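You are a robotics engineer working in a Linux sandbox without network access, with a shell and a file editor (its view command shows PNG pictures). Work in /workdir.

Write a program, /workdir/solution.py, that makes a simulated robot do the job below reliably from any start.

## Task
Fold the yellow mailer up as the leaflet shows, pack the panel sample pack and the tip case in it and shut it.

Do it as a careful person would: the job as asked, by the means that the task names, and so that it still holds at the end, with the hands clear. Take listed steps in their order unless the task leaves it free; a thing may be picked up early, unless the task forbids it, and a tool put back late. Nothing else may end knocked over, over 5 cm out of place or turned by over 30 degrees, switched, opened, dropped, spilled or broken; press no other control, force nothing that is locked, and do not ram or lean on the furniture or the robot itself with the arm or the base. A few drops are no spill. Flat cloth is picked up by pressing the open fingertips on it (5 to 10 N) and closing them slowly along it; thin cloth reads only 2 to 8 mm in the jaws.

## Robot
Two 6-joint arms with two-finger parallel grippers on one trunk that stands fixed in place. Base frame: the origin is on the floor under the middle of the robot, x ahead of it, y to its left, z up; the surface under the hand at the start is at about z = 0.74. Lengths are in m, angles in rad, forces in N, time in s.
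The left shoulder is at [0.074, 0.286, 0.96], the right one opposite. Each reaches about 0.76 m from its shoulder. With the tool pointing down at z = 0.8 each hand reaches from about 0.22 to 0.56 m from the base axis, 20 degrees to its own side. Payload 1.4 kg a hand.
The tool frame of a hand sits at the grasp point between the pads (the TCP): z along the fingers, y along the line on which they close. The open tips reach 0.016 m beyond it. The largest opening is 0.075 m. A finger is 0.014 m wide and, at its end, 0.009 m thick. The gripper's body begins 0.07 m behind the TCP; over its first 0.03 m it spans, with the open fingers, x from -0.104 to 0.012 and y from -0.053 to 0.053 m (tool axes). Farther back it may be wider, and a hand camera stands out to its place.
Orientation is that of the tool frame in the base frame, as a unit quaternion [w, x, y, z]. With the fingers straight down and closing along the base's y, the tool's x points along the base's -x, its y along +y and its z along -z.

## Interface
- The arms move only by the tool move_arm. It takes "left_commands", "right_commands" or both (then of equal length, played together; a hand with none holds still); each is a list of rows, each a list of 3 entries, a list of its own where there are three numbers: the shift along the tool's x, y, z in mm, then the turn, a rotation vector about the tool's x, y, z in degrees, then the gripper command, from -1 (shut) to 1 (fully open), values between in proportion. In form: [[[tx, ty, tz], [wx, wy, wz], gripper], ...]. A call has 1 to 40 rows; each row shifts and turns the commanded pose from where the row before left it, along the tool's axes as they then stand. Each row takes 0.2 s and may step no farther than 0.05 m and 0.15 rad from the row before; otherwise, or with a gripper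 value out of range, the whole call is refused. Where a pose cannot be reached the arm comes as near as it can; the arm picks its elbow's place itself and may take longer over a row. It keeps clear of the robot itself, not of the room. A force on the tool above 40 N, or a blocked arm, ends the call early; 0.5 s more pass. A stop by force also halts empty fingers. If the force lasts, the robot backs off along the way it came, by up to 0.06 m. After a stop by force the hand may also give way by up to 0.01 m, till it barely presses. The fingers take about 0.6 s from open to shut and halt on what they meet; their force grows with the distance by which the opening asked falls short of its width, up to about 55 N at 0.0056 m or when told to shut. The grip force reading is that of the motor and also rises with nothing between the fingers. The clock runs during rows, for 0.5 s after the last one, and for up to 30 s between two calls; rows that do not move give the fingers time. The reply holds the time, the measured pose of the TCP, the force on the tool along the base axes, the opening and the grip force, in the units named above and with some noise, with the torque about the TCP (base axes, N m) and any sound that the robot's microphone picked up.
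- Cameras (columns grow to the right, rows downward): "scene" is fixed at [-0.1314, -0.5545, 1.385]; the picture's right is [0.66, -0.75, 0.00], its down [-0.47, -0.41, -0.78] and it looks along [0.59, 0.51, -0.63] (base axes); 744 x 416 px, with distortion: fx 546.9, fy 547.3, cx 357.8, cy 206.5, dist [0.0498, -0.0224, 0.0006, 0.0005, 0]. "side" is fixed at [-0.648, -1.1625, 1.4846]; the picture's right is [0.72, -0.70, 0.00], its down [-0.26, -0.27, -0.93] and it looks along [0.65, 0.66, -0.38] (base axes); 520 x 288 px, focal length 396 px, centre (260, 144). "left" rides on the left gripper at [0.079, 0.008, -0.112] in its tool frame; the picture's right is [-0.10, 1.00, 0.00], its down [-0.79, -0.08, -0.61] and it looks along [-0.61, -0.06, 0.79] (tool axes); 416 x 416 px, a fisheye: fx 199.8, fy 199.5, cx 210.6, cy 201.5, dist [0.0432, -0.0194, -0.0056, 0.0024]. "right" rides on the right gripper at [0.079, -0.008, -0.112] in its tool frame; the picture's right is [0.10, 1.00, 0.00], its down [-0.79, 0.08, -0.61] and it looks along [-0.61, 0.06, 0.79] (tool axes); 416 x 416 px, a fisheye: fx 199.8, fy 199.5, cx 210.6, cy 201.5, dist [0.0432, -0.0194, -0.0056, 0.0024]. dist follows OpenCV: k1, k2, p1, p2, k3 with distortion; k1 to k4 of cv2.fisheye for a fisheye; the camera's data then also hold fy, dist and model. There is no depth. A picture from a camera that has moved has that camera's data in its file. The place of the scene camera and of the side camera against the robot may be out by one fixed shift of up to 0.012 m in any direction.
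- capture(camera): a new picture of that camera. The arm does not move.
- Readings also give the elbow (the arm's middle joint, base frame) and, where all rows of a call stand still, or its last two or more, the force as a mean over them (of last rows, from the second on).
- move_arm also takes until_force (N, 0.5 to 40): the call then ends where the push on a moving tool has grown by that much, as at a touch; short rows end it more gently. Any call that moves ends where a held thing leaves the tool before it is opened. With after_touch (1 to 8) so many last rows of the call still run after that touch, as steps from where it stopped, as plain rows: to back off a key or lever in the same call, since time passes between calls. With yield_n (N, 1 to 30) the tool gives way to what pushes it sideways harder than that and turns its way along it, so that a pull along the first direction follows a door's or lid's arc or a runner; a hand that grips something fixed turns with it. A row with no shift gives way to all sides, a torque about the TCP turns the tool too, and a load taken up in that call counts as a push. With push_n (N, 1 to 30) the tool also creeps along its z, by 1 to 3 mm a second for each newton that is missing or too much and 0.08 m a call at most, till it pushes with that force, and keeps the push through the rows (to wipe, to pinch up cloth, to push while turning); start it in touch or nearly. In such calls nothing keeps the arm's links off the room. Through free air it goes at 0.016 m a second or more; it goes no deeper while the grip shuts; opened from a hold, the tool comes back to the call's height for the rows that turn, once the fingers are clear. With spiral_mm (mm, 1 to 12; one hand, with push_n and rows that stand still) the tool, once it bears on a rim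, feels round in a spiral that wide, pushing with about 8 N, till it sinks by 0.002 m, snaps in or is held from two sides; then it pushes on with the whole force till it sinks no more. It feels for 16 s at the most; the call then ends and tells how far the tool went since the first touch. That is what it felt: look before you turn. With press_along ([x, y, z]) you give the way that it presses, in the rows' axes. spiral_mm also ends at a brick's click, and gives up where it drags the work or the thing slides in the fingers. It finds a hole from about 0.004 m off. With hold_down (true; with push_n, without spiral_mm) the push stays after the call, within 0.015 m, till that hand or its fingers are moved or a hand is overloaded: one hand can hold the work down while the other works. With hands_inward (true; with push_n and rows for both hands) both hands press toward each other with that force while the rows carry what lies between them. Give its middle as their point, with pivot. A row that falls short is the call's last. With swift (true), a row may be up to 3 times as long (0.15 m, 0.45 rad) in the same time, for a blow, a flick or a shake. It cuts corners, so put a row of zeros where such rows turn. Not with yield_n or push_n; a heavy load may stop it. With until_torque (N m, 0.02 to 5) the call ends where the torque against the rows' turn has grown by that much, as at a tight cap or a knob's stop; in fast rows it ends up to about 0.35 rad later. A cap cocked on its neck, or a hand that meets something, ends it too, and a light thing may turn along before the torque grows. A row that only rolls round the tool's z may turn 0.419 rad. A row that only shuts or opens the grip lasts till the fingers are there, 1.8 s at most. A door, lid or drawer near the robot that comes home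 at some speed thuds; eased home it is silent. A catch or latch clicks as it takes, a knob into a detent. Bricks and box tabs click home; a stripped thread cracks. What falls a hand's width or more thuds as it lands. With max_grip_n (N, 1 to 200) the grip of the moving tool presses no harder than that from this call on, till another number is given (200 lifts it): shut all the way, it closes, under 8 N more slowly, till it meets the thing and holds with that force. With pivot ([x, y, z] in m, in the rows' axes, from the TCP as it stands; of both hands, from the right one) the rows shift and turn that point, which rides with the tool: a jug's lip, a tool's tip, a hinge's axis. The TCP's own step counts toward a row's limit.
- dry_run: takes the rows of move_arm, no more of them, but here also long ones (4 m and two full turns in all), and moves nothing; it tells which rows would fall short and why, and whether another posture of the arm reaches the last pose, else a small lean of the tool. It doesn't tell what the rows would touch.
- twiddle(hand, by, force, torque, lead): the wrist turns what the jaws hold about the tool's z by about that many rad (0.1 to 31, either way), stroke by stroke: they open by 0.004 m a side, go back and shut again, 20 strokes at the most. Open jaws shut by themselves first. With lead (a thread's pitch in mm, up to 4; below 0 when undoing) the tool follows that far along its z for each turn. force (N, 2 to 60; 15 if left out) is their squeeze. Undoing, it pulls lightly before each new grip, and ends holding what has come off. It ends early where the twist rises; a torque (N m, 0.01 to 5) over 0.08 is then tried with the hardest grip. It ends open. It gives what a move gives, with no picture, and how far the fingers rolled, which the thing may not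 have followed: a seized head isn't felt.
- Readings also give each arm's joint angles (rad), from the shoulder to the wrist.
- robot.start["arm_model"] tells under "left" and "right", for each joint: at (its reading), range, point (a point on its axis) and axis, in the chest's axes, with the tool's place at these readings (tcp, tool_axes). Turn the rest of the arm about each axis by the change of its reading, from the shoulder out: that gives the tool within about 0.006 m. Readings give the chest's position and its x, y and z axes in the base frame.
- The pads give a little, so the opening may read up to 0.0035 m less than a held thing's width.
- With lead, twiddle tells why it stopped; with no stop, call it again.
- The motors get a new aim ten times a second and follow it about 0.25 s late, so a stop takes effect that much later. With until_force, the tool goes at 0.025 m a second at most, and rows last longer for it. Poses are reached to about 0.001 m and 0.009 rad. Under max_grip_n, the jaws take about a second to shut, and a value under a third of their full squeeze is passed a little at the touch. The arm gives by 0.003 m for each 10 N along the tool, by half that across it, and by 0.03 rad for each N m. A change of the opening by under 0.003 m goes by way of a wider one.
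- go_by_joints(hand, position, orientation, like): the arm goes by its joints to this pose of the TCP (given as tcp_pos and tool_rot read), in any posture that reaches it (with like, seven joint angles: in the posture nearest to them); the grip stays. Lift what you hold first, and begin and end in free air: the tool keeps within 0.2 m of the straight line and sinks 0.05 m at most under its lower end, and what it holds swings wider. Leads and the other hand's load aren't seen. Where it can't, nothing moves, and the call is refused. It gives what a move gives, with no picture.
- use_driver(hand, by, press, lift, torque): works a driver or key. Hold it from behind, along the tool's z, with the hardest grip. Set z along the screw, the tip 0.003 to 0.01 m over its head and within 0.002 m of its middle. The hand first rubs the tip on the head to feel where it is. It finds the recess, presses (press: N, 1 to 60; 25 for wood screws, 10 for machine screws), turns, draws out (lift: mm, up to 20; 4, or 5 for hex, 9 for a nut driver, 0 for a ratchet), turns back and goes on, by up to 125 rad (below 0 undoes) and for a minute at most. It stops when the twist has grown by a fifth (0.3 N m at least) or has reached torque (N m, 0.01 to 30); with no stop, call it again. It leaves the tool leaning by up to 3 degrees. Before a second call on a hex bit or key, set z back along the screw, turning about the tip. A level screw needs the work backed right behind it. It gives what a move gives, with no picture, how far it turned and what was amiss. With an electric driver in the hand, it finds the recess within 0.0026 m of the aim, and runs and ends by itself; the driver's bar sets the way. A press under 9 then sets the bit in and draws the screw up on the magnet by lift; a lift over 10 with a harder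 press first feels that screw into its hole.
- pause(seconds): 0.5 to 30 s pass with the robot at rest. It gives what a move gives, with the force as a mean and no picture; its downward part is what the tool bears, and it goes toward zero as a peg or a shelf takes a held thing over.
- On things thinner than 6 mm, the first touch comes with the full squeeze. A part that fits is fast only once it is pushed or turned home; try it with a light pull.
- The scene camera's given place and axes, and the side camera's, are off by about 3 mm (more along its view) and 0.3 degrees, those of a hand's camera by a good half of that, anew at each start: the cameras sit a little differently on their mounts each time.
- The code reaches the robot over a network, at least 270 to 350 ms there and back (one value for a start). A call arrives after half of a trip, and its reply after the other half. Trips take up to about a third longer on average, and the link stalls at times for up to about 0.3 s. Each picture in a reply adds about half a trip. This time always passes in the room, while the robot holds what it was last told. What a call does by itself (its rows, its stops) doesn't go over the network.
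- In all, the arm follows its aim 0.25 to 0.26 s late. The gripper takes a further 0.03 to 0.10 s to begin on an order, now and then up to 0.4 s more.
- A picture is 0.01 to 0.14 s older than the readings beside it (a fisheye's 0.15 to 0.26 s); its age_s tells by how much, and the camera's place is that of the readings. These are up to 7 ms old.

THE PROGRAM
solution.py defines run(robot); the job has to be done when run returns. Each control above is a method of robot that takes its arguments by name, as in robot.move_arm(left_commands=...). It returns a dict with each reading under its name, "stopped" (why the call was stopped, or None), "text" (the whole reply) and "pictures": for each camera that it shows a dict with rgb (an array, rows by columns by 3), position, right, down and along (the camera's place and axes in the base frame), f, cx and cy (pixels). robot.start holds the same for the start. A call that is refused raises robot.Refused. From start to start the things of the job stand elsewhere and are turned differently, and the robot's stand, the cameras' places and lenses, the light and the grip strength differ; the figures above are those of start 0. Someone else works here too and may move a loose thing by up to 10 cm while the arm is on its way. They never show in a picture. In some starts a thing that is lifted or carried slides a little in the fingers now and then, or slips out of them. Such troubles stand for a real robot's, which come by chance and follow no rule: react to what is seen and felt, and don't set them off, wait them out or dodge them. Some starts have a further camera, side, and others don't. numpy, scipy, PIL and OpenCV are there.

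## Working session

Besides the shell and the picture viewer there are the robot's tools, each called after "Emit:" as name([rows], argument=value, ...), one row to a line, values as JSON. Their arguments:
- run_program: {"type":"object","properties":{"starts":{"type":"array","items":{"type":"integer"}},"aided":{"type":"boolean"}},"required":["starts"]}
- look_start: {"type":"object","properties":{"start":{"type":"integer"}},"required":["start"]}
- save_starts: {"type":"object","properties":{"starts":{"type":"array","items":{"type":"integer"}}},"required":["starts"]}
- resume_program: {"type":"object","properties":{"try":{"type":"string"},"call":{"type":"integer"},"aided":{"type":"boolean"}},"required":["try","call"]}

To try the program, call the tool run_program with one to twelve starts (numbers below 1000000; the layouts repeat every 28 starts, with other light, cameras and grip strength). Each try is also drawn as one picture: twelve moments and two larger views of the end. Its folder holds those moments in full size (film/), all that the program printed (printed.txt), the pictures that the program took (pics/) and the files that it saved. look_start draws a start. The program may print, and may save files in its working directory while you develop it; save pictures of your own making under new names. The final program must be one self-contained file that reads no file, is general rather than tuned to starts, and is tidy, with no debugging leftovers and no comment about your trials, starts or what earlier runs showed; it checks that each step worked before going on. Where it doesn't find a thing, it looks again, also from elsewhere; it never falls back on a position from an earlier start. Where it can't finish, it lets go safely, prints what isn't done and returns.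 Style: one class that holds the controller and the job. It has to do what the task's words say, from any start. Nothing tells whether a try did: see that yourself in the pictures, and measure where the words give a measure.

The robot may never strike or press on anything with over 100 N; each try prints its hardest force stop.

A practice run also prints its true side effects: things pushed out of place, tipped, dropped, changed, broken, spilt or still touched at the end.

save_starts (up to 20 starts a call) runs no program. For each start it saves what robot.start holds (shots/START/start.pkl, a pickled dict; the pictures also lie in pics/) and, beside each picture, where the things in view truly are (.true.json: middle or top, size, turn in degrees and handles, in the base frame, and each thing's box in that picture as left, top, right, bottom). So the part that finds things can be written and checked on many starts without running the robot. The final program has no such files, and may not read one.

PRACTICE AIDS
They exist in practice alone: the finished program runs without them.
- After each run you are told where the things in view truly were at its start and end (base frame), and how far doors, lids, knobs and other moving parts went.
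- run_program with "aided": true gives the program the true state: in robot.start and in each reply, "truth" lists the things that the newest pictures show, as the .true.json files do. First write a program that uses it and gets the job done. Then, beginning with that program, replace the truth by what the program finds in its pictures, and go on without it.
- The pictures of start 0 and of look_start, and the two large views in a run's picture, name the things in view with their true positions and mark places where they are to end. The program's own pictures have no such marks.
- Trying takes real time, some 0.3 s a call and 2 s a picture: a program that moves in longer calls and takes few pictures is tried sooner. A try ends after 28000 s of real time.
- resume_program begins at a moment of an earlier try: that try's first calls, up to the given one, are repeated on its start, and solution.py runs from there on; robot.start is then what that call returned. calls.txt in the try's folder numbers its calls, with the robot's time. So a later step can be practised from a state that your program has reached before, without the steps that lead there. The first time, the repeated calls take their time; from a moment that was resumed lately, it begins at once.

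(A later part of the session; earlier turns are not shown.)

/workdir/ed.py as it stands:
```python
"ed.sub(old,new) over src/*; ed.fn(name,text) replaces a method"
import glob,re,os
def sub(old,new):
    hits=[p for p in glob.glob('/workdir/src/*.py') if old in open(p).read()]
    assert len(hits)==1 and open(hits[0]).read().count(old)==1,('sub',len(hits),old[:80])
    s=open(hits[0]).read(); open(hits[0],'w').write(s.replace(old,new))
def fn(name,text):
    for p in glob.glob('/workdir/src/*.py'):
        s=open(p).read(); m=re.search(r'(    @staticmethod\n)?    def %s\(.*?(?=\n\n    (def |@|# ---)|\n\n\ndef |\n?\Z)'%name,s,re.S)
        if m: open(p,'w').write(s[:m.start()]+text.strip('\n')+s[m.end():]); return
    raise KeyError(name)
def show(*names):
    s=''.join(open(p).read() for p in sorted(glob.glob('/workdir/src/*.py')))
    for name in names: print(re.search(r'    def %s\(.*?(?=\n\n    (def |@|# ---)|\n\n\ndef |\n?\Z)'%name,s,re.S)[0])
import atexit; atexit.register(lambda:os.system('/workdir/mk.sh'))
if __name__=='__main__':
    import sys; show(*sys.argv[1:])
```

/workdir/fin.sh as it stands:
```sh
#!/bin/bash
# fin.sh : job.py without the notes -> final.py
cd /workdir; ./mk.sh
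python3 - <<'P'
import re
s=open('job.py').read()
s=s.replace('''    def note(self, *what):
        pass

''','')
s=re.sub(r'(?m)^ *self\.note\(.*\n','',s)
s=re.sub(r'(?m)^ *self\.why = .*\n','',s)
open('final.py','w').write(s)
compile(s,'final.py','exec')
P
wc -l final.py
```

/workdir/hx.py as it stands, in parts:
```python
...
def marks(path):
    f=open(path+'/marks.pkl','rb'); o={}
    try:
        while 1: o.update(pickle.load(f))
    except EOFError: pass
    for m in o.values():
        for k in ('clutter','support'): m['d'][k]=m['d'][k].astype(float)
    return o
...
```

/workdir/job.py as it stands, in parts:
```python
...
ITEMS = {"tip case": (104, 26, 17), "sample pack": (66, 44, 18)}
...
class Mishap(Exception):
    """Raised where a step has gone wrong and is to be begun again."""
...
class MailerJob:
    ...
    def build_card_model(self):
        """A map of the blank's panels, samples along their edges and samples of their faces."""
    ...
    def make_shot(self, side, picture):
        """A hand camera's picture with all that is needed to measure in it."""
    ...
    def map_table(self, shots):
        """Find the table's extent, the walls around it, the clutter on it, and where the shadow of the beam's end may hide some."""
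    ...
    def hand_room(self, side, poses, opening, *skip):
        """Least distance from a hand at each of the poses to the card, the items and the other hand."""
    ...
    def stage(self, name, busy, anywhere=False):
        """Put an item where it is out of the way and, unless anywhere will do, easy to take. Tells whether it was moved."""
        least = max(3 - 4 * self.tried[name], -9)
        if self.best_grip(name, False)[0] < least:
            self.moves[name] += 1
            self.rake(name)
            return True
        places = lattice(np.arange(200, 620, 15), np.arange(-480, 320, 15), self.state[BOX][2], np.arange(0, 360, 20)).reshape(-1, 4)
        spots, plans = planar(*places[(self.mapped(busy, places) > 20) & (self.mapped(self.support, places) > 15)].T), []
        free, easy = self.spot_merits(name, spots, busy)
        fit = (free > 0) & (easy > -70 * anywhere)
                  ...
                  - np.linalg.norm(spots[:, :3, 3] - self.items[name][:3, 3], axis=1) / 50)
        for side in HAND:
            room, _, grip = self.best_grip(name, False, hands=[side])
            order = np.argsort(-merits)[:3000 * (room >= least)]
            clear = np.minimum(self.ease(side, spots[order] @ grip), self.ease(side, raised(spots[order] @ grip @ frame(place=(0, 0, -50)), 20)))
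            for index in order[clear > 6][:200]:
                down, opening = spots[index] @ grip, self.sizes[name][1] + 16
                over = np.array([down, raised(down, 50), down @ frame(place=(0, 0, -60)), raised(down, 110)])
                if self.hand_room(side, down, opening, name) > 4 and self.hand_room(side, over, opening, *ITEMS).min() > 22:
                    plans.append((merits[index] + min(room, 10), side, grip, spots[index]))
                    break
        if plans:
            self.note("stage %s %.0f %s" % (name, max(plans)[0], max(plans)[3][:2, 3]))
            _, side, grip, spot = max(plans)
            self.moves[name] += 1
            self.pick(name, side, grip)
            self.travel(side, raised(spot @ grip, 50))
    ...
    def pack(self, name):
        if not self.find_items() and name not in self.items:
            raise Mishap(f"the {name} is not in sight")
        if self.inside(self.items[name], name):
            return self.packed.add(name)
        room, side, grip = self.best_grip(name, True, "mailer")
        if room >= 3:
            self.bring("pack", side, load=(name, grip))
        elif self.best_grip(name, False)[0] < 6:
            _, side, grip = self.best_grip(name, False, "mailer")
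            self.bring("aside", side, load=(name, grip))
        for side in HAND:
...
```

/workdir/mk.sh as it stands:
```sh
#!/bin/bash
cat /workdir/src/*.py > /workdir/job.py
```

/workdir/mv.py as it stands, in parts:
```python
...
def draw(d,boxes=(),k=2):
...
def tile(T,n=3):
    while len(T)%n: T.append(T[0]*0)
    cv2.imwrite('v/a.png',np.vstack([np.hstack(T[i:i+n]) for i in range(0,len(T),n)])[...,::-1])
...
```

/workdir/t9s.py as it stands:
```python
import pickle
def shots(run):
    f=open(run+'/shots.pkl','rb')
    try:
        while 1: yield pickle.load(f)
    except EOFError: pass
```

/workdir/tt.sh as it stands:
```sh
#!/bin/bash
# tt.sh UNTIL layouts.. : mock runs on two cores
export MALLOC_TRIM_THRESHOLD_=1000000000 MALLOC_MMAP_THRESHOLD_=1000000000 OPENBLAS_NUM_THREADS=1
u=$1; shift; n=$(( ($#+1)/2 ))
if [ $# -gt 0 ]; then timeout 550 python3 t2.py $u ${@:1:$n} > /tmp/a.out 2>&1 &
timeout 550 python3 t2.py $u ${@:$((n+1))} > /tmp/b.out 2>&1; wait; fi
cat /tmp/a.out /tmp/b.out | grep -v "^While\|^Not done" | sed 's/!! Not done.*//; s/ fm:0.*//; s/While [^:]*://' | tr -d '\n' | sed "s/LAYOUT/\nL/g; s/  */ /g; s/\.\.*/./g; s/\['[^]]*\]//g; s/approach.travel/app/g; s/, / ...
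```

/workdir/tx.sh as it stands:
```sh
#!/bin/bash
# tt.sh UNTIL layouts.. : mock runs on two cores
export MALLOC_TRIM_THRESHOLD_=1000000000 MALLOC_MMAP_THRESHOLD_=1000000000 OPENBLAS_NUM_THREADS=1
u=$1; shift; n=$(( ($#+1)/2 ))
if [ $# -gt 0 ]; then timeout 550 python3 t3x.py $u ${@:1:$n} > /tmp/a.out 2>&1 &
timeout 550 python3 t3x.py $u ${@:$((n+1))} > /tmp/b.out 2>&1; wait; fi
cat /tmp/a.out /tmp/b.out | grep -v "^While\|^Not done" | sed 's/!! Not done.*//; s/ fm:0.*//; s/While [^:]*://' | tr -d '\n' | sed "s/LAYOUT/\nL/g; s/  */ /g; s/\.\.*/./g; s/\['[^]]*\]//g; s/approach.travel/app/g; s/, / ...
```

View /workdir/v/a.png

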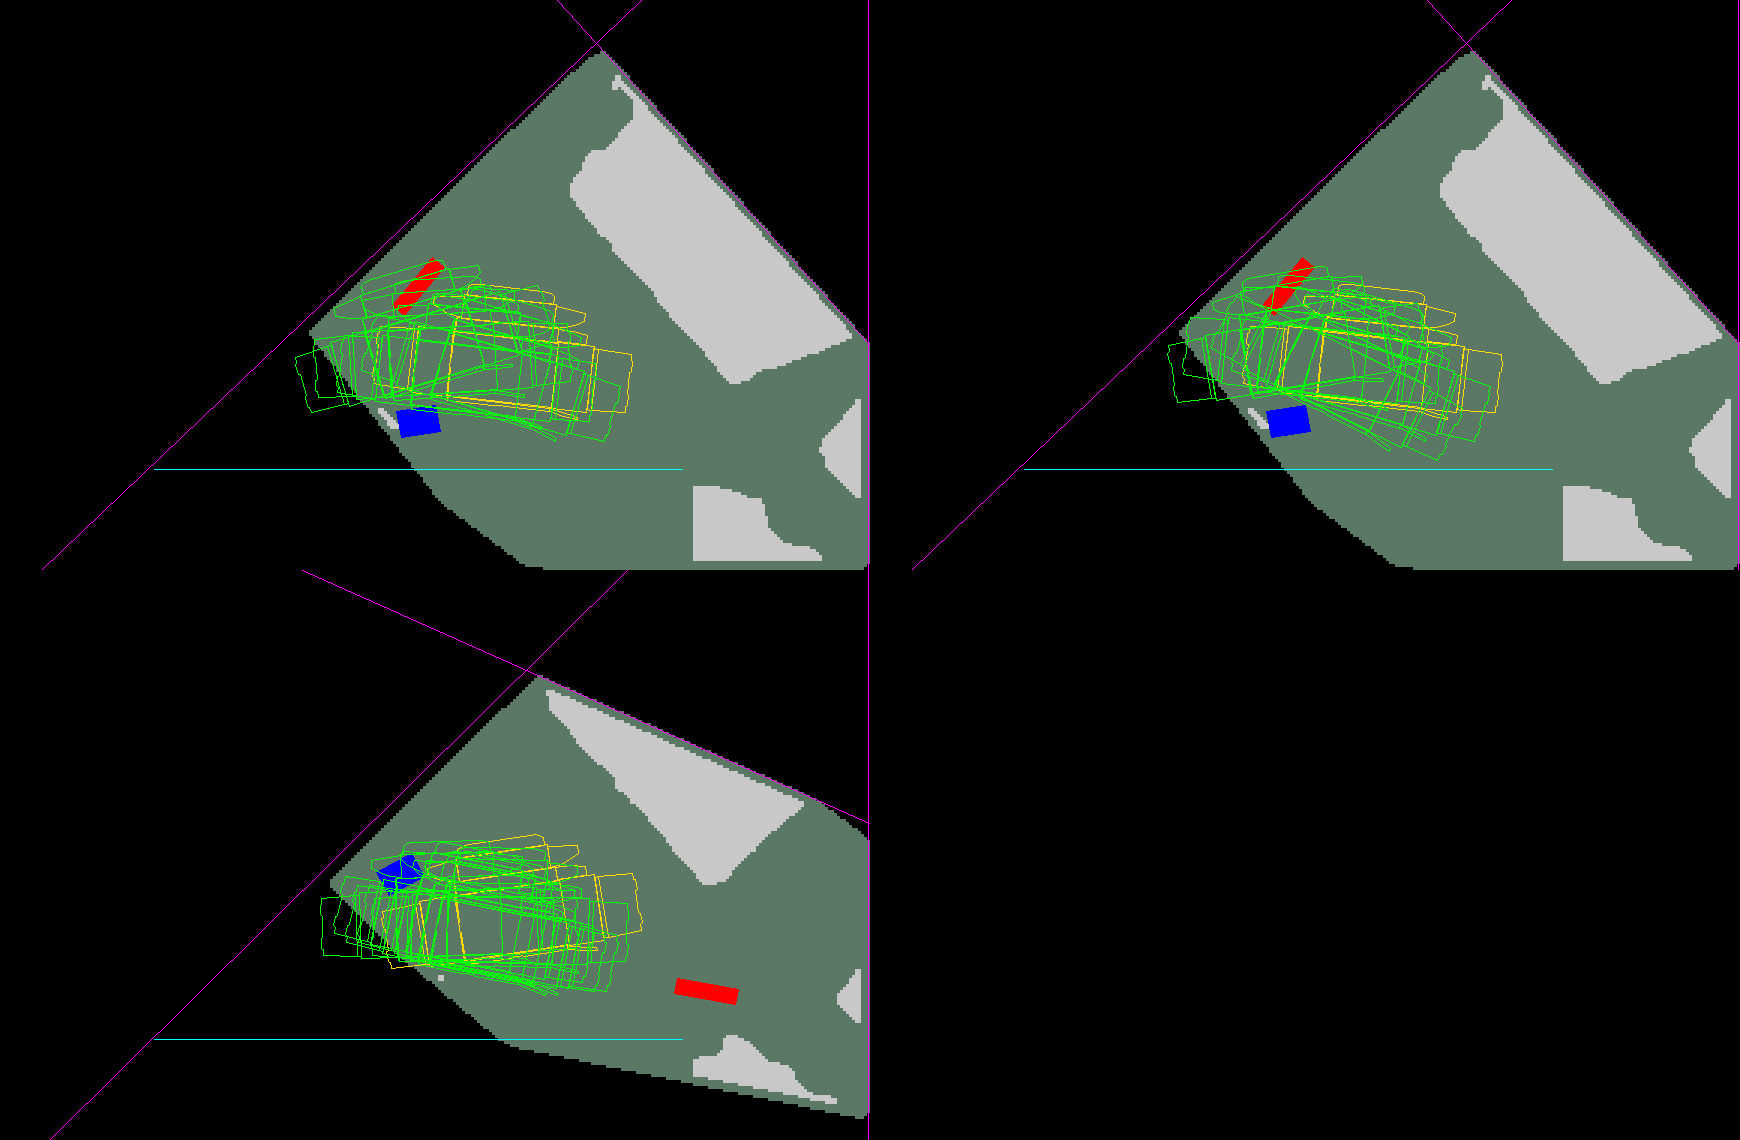

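```bash
cd /workdir && cat > e_.py <<'P'
from ed import *
sub('''least = max(3 - 4 * self.tried[name], -9)''','''least = max(3 - 4 * self.tried[name] - 6 * anywhere, -9)''')
sub('''self.hand_room(side, over, opening, *ITEMS).min() > 22:''','''self.hand_room(side, over, opening, *ITEMS).min() > 22 - 8 * anywhere:''')
sub('''            raise Mishap(f"the {name} is not in sight")
''','''            self.tried["lost", name] += 1
            raise (Mishap if self.tried["lost", name] < 4 else Impasse)(f"the {name} is not in sight")
''')
P
python3 e_.py; W=520 ./tx.sh frfe 21 27 2:4 0:1 23:1 10:1 26:1 13:1 20:1 18:3
```

```text
L 21.rfw2 rfw3 .{stage sample pack 44 [380. 90.]}{stage sample pack 18 [ 245. -480.]}c+ {stage tip case 31 [245. -30.]}c- c+ {stage tip case 36 [ 245. -345.]}c+ c+ .c+ {stage sample pack 31 [350. 90.]}{stage tip case 34 [470. 0.]}c+ . [-1 fold_ear/push_ear room:-19@[-107,-77,26]].{stage sample pack 17 [245. 0.]}c- <pushed  1>{stage tip case 32 [ 275. -480.]}<lack 31><lack 29>c- .
L 27.rfw2 .{nudge box}{nudge box}{nudge box}{nudge box}{nudge box}{stage sample pack 42 [ 320. -450.]}{stage tip case 32 [ 245. -420.]}c+ c+ .c+ . [-1 fold_ear/push_ear room:-9@[-111,-30,31]].c- .
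L 2:4.{nudge box}rfw2 {nudge box}rfw3 {nudge box}rfw4 rfw5 .{stage tip case 37 [ 245. -480.]}{moved t [456. -30.]}!! the tip case has moved.fbw2 {stage tip case 35 [ 245. -480.]}{stage sample pack 19 [395. 45.]}{stage sample pack 18 [440. 30.]}c+ c+ .c+ .c- <pushed  1>c- {stage sample pack 43 [ 560. -270.]}<lack 20><lack 25>c- .
L 0:1.rfw2 .{stage tip case 29 [455. 165.]}{moved t [551. -54.]}!! the tip case has moved.fbw2 {stage tip case 27 [440. 150.]}{stage sample pack 36 [ 260. -480.]}c+ c+ .c+ c+ .{stage tip case 37 [260. 0.]}c- .
L 23:1.rfw2 .{stage tip case 42 [ 335. -450.]}{moved t [546. 10.]}!! the tip case has moved.fbw2 {stage tip case 41 [ 380. -480.]}c+ room book -3 [ 309. -119. 742. -61.] room book -3 [ 309. -119. 742. -61.]c+ .c+ .c- .
L 10:1.rfw2 .{nudge box}{nudge box}{stage sample pack 16 [ 395. -480.]}{moved s [505. 17.]}!! the sample pack has moved.fbw2 {stage tip case 22 [ 395. -480.]}{stage sample pack 24 [ 290. -480.]}c+ c+ .c+ .c- .
L 26:1.{nudge box}rfw2 {nudge box}rfw3 {nudge box}rfw4 rfw5 .{stage tip case 41 [ 245. -480.]}{moved t [ 603. -123.]}!! the tip case has moved.fbw2 {stage tip case 40 [ 320. -480.]}{stage sample pack 32 [ 245. -480.]}c+ c+ .{stage tip case 25 [ 545. -210.]}c+ {stage sample pack 35 [380. 90.]}c- .{stage sample pack 16 [530. -90.]}<lack 17>c- .
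L 13:1.rfw2 .{stage sample pack 39 [470. 120.]}{moved s [ 643. -102.]}!! the sample pack has moved.fbw2 {stage tip case 40 [470. 120.]}c+ c+ .c+ .c- .
L 20:1.rfw2 .{nudge box}{nudge box}{nudge box}{stage sample pack 19 [ 230. -480.]}{moved s [543. -42.]}!! the sample pack has moved.fbw2 {stage sample pack 15 [440. 15.]}{stage sample pack 21 [ 230. -480.]}c+ {stage tip case 35 [ 365. -480.]}c+ c+ .c+ .c- .
L 18:3.{nudge box}rfw2 rfw3 .{stage sample pack 38 [ 260. -480.]}{moved s [399. 103.]}!! the sample pack has moved.fbw2 {stage sample pack 39 [ 260. -480.]}{stage tip case -5 [ 350. -420.]}c+ {stage tip case 40 [ 350. -375.]}c+ .{stage tip case 39 [ 590. -180.]}c+ .c- .
```

```bash
cd /workdir && python3 ed.py pull_out depths; for k in 3 4 15 31 32 43 59; do ls -d runs/*_start$k 2>/dev/null | tail -4 | tr '\n' ' '; done; echo; ls looks* -d 2>/dev/null; ls; cat NOTES* notes* 2>/dev/null | head -30
```

```text
    def pull_out(self):
        """Draw the blank from under something that stands on it. If it is wedged so that the thing comes along, put both back."""
        def bare_strip():
            side, pose = self.view_of(spot, 215)
            self.park(-side)
            self.let_go(side)
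            self.travel(side, pose, 75)
            shot = self.snap(side)
            return self.lookup(self.bare_table(shot), self.project(shot, apply(inverse(self.camera(shot)), strip))).mean()

        def slide(places):
            hand, grip = max(self.grips(), key=lambda grip: self.grip_room(*grip, planar(*places.T)).min())
            self.take(hand, *grip)
            self.carry(hand, places[1:])

        if self.angle("front") < 31:
            return self.raise_front()
        flat, cells = apply(self.box(), self.footprint(1)), self.cells()
        spot = flat[self.depths() > 10].mean(0)
        out = (self.state[BOX][:3] - spot) * (1, 1, 0)
        places = self.state[BOX] + np.outer((0, 15, 30, 45), (*out / np.linalg.norm(out), 0))
        strip = cells[(np.abs(self.clutter - 12) < 9) & (np.linalg.norm(cells - spot, axis=-1) < 260) & (self.distances(flat) > 20)
                      & ((cells - spot) @ out > -.5 * np.linalg.norm(out) * np.linalg.norm(cells - spot, axis=-1))
                      & ((cells - spot) @ out < .5 * np.linalg.norm(out) * np.linalg.norm(cells - spot, axis=-1))]
        before = bare_strip()
        slide(places)
        after = bare_strip()
        self.note("strip %d %.2f %.2f" % (len(strip), before, after))
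        if after < .75 * before:
            slide(places[::-1])
            raise Impasse("the blank is wedged under something that must stay in its place")
        self.freed = True
    def depths(self):
        """How deep each point of the card lies under something that stands on the table."""
        return -self.mapped(self.clutter, apply(self.box(), self.footprint(1)))
runs/089_start3 runs/090_start3 runs/091_start3 runs/092_start3 runs/089_start4 runs/090_start4 runs/091_start4 runs/092_start4 runs/084_start15 runs/090_start15 runs/093_start31 runs/007_start32 runs/093_start43 runs/095_start59 
__pycache__
bm.py
cal.pkl
cal1.py
cal2.py
cal3.py
cal4.py
cal6.pkl
cal_033_start18.pkl
cal_033_start9.pkl
cam.py
chk.py
d1.py
d2.py
d3.py
d4.py
d5.py
d6.py
d7.py
design.py
dev.py
dg.py
e1.py
e_.py
ed.py
fin.sh
final.py
flat.py
g3.py
geo.py
guard.py
guard2.py
hand.py
handv.py
hx.py
job.py
last.sh
lay.py
leaf.pkl
lg.sh
lib0.py
m1.py
m2.py
m3.py
m4.py
m5.py
m6.py
mask1.py
mk.sh
mock.py
mont.py
mt.py
mv.py
old
old_close.txt
ov.py
pe.py
pe2.py
pics
prof.sh
q.py
q2.py
q3.py
q4.py
q5.py
q6.py
r1.py
r2.py
r3.py
runs
shots
solution.py
src
src.txt
start0
stub.py
stub2.py
sv.py
t1.py
t2.py
t3.py
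t3x.py
t4.py
t4x.py
t5.py
t5x.py
t6.py
t6x.py
t7.py
t7x.py
t8.py
t9.py
t9s.py
tmpl.py
tmpl2.py
tt.sh
tx.sh
ty.sh
v
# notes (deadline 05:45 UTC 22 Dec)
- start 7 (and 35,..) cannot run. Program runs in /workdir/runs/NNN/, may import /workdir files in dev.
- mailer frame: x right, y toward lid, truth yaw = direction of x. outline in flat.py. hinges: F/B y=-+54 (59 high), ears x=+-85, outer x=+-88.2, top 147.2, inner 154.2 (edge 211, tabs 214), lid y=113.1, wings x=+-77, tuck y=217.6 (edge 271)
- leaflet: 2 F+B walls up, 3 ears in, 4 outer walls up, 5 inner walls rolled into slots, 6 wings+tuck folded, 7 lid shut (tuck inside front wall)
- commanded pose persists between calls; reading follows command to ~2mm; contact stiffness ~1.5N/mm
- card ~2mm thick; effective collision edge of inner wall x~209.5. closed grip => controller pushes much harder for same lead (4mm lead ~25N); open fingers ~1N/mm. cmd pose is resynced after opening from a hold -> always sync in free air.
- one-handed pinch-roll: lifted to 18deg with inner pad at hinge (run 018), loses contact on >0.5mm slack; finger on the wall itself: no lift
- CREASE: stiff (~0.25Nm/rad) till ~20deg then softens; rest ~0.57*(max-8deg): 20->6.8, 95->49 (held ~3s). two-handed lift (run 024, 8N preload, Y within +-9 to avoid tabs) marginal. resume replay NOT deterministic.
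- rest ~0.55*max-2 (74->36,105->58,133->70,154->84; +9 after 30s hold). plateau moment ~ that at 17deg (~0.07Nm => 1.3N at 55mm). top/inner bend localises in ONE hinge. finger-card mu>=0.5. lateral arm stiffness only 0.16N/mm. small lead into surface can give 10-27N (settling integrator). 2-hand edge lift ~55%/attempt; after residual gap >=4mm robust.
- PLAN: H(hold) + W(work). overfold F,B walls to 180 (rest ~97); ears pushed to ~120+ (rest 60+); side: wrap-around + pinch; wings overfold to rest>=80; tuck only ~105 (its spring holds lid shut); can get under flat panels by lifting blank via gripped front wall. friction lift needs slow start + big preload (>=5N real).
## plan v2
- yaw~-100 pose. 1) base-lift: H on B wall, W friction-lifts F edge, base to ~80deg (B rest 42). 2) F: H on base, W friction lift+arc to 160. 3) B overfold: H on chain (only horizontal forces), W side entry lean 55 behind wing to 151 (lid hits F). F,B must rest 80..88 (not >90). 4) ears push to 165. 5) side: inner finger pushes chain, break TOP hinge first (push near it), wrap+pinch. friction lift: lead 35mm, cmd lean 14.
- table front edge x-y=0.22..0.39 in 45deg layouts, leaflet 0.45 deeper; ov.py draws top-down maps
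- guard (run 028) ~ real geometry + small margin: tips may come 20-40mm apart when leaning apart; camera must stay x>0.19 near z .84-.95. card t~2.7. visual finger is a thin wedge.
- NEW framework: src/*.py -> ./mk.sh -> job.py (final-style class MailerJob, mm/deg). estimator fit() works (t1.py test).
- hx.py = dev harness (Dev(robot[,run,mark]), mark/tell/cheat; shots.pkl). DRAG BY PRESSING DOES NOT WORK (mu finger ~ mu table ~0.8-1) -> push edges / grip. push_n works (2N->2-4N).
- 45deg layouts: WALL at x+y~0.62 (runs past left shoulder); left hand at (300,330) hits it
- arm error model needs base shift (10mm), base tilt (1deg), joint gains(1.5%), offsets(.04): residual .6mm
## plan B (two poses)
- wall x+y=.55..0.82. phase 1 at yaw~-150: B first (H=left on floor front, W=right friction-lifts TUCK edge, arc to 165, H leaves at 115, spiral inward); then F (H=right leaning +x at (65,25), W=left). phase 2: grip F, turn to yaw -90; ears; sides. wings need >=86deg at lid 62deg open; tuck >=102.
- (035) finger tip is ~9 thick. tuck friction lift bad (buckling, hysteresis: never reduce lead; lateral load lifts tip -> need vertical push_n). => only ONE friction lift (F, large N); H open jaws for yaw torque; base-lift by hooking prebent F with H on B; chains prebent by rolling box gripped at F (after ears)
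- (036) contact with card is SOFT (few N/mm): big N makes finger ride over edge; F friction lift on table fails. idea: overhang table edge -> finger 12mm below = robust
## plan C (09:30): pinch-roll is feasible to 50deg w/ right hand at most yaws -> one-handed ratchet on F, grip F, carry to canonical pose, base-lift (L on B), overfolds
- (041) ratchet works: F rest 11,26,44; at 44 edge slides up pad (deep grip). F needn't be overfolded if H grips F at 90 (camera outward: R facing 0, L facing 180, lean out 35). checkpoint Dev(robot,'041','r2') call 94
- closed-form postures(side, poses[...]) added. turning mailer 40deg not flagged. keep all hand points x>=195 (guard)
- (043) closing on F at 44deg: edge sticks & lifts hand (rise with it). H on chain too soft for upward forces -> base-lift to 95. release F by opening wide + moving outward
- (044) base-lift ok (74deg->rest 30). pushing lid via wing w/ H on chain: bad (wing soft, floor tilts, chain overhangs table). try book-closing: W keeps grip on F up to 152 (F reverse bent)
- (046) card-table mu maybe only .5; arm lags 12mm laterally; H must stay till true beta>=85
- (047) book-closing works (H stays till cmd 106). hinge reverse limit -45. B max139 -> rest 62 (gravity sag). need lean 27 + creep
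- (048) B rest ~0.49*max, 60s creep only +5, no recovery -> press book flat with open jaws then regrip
```

Emit:
look_start(start=116)

```text
t: 0.0
left_tcp_pos: [0.278, 0.1843, 1.027]
left_tool_rot: [0.0, 0.002, 1.0, -0.003]
left_ft_force: [0.2, -0.4, -1.6]
left_wrist_torque: [-0.04, -0.03, 0.01]
left_gripper_width: 0.0748
left_grasp_force: 0.1
left_joint angles: [0.412, 0.065, 0.0, 1.571, 1.504, 1.564, 0.407]
left_elbow: [0.0944, 0.2855, 1.2217]
right_tcp_pos: [0.2686, -0.0491, 0.9783]
right_tool_rot: [0.002, 0.0, 1.0, 0.0]
right_ft_force: [-0.3, -0.1, 0.3]
right_wrist_torque: [-0.04, 0.0, 0.01]
right_gripper_width: 0.0751
right_grasp_force: 0.0
right_joint angles: [0.782, 0.323, 0.0, 1.45, 1.363, 1.573, 0.78]
right_elbow: [0.134, -0.229, 1.2074]
chest position: [0.0003, 0.0006, 0.961]
chest axes: [[1.0, -0.0004, 0.0], [0.0004, 1.0, 0.0], [0.0, 0.0, 1.0]]
pictures: runs/099_start116/pics/000_scene.png, runs/099_start116/pics/000_right.png, runs/099_start116/pics/000_left.png, runs/099_start116/pics/000_side.png
```

View /workdir/runs/099_start116/pics/000_scene.png

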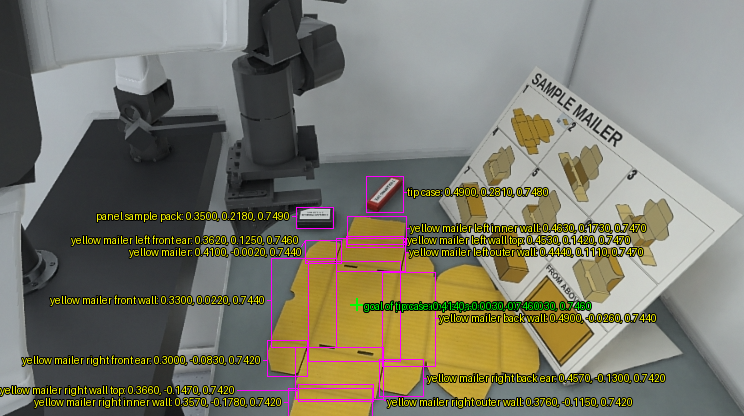

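```bash
cd /workdir; for r in 092_start3 092_start4 093_start31 093_start43; do echo $r; grep -v "^   see" runs/$r/log.txt | tail -12 | cut -c1-170; done; cat runs/095_start59/printed.txt | cut -c1-200
```

```text
092_start3
 end #103 
== fb call 103 t 236 cpu 45 wall 365
astride w3.5 g1 #109 -60,-56,18 ln0,1 F-1,-1,2 dB1,-2,-1 tilt2 F=88 B=2
front w2.3 g59 #113 -60,-56,19 ln0,0 F-3,0,1 dB1,-2,-1 tilt2 
placed w2.3 g59 #120 -58,-53,20 ln0,-2 F0,3,3 dB4,6,1 tilt3 F=84 fe+=7
astride w3.5 g1 #130 -63,-61,17 ln1,1 F0,-3,1 dB1,-3,-0 tilt2 F=88 fe+=3
front w2.5 g59 #134 -62,-61,19 ln1,1 F-1,-2,1 dB1,-3,-0 tilt2 
  SHORT#137 right row 1: meet the other arm; short by 0.008 m and 0.0 {pull_out/push_stand [-97, 199, 66] bend2.08 own79 room124 arm45}
  SHORT#138 right row 1: meet the other arm; short by 0.019 m and 0.017 {pull_out/push_stand [-97, 199, 66] bend2.08 own79 room124 arm45}
!! While freeing the blank: the right arm fell short.
!! Not done: freeing the blank, folding the back wall, folding the front wall, folding the left back ear, folding the left front ear, folding the right back ear, folding 
== end call 150 t 336 cpu 58 wall 487 rss 251
092_start4
== fb call 130 t 279 cpu 54 wall 443
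  STOP#137 stopped in row 15 (left hand): the held thing left the tool; the commanded pose is now the measured one {pull_out/grip_front [-51, -56, 20] bend1.50 own68 room
astride w3.6 g3 #137 -51,-56,20 ln-8,1 F1,0,1 dB1,-3,-0 F=89
front w2.7 g30 #141 -51,-56,19 ln-8,1 F1,1,0 dB1,-3,-0 
placed w2.7 g30 #147 -50,-55,22 ln-8,-3 F-1,3,2 dB-2,4,1 tilt2 F=85
astride w2.6 g7 #156 49,-55,17 ln8,0 F3,-4,1 dB-0,-3,0 tilt3 F=88 B=2
front w2.1 g60 #160 51,-54,18 ln8,1 F1,-3,0 dB1,-3,0 tilt3 
pushed 9 given 45 merit 53 [-263.  193.   15.] w0.0 g45 #168 -263,193,15 ln-5,-44 F5,-6,12 dB-25,38,-1 tilt5 F=78
placed w3.0 g59 #171 52,-54,19 ln8,0 F-1,-1,1 dB-0,-2,1 tilt4 F=86
!! While freeing the blank: the mailer has moved.
!! Not done: freeing the blank, folding the back wall, folding the front wall, folding the left back ear, folding the left front ear, folding the right back ear, folding 
== end call 183 t 418 cpu 79 wall 655 rss 266
093_start31
front w2.5 g32 #182 -50,-56,21 ln-8,1 F0,-3,1 dB0,-3,0 tilt5 
placed w5.2 g59 #187 -97,-77,20 ln-12,4 F8,-5,3 dB-29,-41,-16 tilt5 F=89 B=5
placed w7.5 g59 #190 -54,-58,20 ln-11,2 F7,-4,3 dB2,-6,-3 tilt5 
!! While folding the back wall: the mailer has caught on something.
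== fbw5 call 196 t 477 cpu 114 wall 682
nudged w0.0 g40 #204 -103,170,-2 ln10,7 F-3,-6,5 dB34,22,3 F=51 B=-0 w-=-2
astride w2.5 g58 #213 -50,-57,18 ln-8,1 F-2,-2,0 dB0,-3,-0 tilt2 F=89
front w2.5 g59 #217 -50,-56,20 ln-8,1 F-1,-1,0 dB0,-2,-0 tilt3 B=3
placed w2.7 g59 #222 -49,-54,20 ln-9,0 F1,0,1 dB3,-0,-1 tilt3 
!! While folding the back wall: the mailer has caught on something.
!! Not done: folding the back wall, folding the front wall, folding the left back ear, folding the left front ear, folding the right back ear, folding the right front ear
== end call 231 t 573 cpu 134 wall 781 rss 252
093_start43
lack 14 #46 dB-66,5,2 tilt2 
== fm2 call 47 t 116 cpu 24 wall 246
lack 15 #53 dB-65,2,2 tilt2 
!! While finding the mailer: the mailer has moved.
== fm3 call 91 t 224 cpu 45 wall 441
!! While finding the mailer: the mailer has moved.
== fm4 call 135 t 333 cpu 63 wall 610
!! While finding the mailer: the mailer has moved.
== fm5 call 178 t 436 cpu 81 wall 778
!! While finding the mailer: the mailer has moved.
!! Not done: finding the mailer, raising the front wall, freeing the blank, folding the back wall, folding the front wall, folding the left back ear, folding the left fro
== end call 221 t 538 cpu 96 wall 940 rss 224
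While raising the front wall: stopped in row 1 (right hand): the force on the tool passed its limit at 40 N (the readings are from after the stop).
While raising the front wall: stopped in row 1 (right hand): the force on the tool passed its limit at 40 N (the readings are from after the stop).
While freeing the blank: the blank is wedged under something that must stay in its place.
Not done: freeing the blank, folding the back wall, folding the front wall, folding the left back ear, folding the left front ear, folding the right back ear, folding the right front ear, rolling the 
```

```bash
cd /workdir && ./fin.sh && cp final.py solution.py && cp final.py old/final_100.py && cp -r src old/src_100 && diff old/final_098.py final.py | grep '^>' | cut -c1-170 | head -80; python3 -m pyflakes final.py 2>&1 | head; awk 'length>150' final.py | wc -l
```

```text
2333 final.py
>     "aside": [],
>         self.clutter = self.support = self.unseen = np.full(MAP_SIZE[::-1], 300.0)
>         reply = self.robot.capture(camera=HAND[side])
>         self.clicks += reply.get("text", "").count("click")
>         return self.make_shot(side, reply["pictures"][HAND[side]])
>         """Find the table's extent, the walls around it, the clutter on it, and where the shadow of the beam's end may hide some."""
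>         self.unseen = signed(~ndimage.binary_opening(shaded & ~free & ~own & (cells[..., 1] < -330), iterations=2))
>         A load is the name of an item to be picked up and the grip by which it is taken.
>             room = np.minimum(room, self.least(self.distances(arm), places, points).clip(0, 90) / 2 - 20)
>         if step == "pack":
>             room = np.minimum(room, self.berths(side, *load, boxes)[1].max(0))
>         if step in ("pack", "aside", "tuck"):
>         crowding = np.clip(20 - self.least(self.item_room(cells), places, points), 0, 22) * (4 if self.tried["crowded"] else 1)
>         hazard = (1.5 * np.maximum(14 - room, 0) + (3 if self.tried["crowded"] else .3) * np.maximum(12 - self.item_room(cells), 0)
>                   + .1 * np.maximum(120 - cells[..., 0], 0) + .2 * np.clip(10 - self.unseen, 0, 30))
>         for _ in range(13):
>             free = way if load else self.clear_way(step, side, way)
>         """Put aside an item that lies in the box's way or in a step's, or else give that part of the way which is free.
> 
>         Gives None where the way has to be planned anew.
>         """
>         card, counts = self.footprint(1), [len(way)] + [len(way) // share for share in (2, 4) if len(way) >= 2 * share]
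>         for count, anywhere in [(count, False) for count in counts] + [(count, True) for count in counts]:
>             awkward = [name for name in self.items if step == "book" and self.moves[name] < 3 and name not in blocking and not anywhere
>             if any(self.stage(name, busy, anywhere) for name in blocking + awkward if self.moves[name] < 7):
>         self.tried["crowded"] += 1
>         return way if self.tried["crowded"] > 1 else None
>             room, known = (np.minimum(self.least(layer, places, self.footprint()), 5) for layer in (self.room(self.cells()), self.unseen))
>             return 4 * np.minimum(reach, 20) + 3 * room + 15 * known
>         curl = self.angle(names[1]) + self.angle(names[2])
>             self.clicks = 0
>         """Press on a rolled side wall; it is locked once its tabs have clicked into the slots, or once it stays down press after press."""
>         self.tried["seat", side] += 1
>         if self.clicks or self.tried["seat", side] > 10:
>         self.clicks, (top, spread) = 0, (88, 3) if side in self.locked else (74, 8)
>     def spot_merits(self, name, poses, busy):
>         """How well an item would lie at each pose: how far out of the way and on the table, and how easy to take."""
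>         free = np.minimum.reduce([self.mapped(busy, outline) - 15, self.mapped(self.support, outline) - 5,
>                                   self.mapped(self.unseen, outline) - 15, self.room(outline) - 8,
>                                   self.item_room(outline, name) - 22, (outline[..., 0] - BEAM) / 2]).min(-1)
>         easy, likely = free.copy(), free > 0
>         easy[likely] = 2 * np.max(reach, 0) - 16
>         return free, easy
>     def stage(self, name, busy, anywhere=False):
>         """Put an item where it is out of the way and, unless anywhere will do, easy to take. Tells whether it was moved."""
>         least = max(3 - 4 * self.tried[name] - 6 * anywhere, -9)
>         free, easy = self.spot_merits(name, spots, busy)
>         fit = (free > 0) & (easy > -70 * anywhere)
>         spots, merits = spots[fit], np.minimum(free, easy)[fit]
>                 if self.hand_room(side, down, opening, name) > 4 and self.hand_room(side, over, opening, *ITEMS).min() > 22 - 8 * anywhere:
>         merit = lambda poses: (4 * np.minimum(np.max([self.ease(side, poses[:, None] @ grips) for side in HAND], (0, 2)), 12)
>                                + 15 * np.minimum(self.mapped(self.support, poses[:, :3, 3]) - 25, 0))
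>         self.tried[name] += .5
>             self.tried["lost", name] += 1
>             raise (Mishap if self.tried["lost", name] < 4 else Impasse)(f"the {name} is not in sight")
>         elif self.best_grip(name, False)[0] < 6:
>             _, side, grip = self.best_grip(name, False, "mailer")
>             self.bring("aside", side, load=(name, grip))
>         self.setbacks, self.tried["short"], self.tried["crowded"] = [], 0, 0
python3.13: No module named pyflakes
3
```

```bash
cd /workdir && cat > t8x.py <<'P'
from mv import *
from t9s import shots
T=[]
for run in sys.argv[1:]:
    ms=marks('runs/'+run); m=ms['rfw']; d=MailerJob.__new__(MailerJob); d.__dict__.update(copy.deepcopy(m['d'])); d.build_card_model(); S=[]
    for s in shots('runs/'+run):
        if s['reading']['t']>m['d']['reading']['t']: break
        d.reading=s['reading']; S.append(d.make_shot(s['side'],s['p']))
    d.map_table(S[-19:-1] if len(S)>22 else S[:-1]); d.clutter=np.minimum(d.clutter,d.unseen); T.append(draw(d,(),2))
tile(T,2)
P
(OPENBLAS_NUM_THREADS=1 python3 t8x.py 093_start55 097_start77 093_start30 093_start48)
```

```text
(no output)
```

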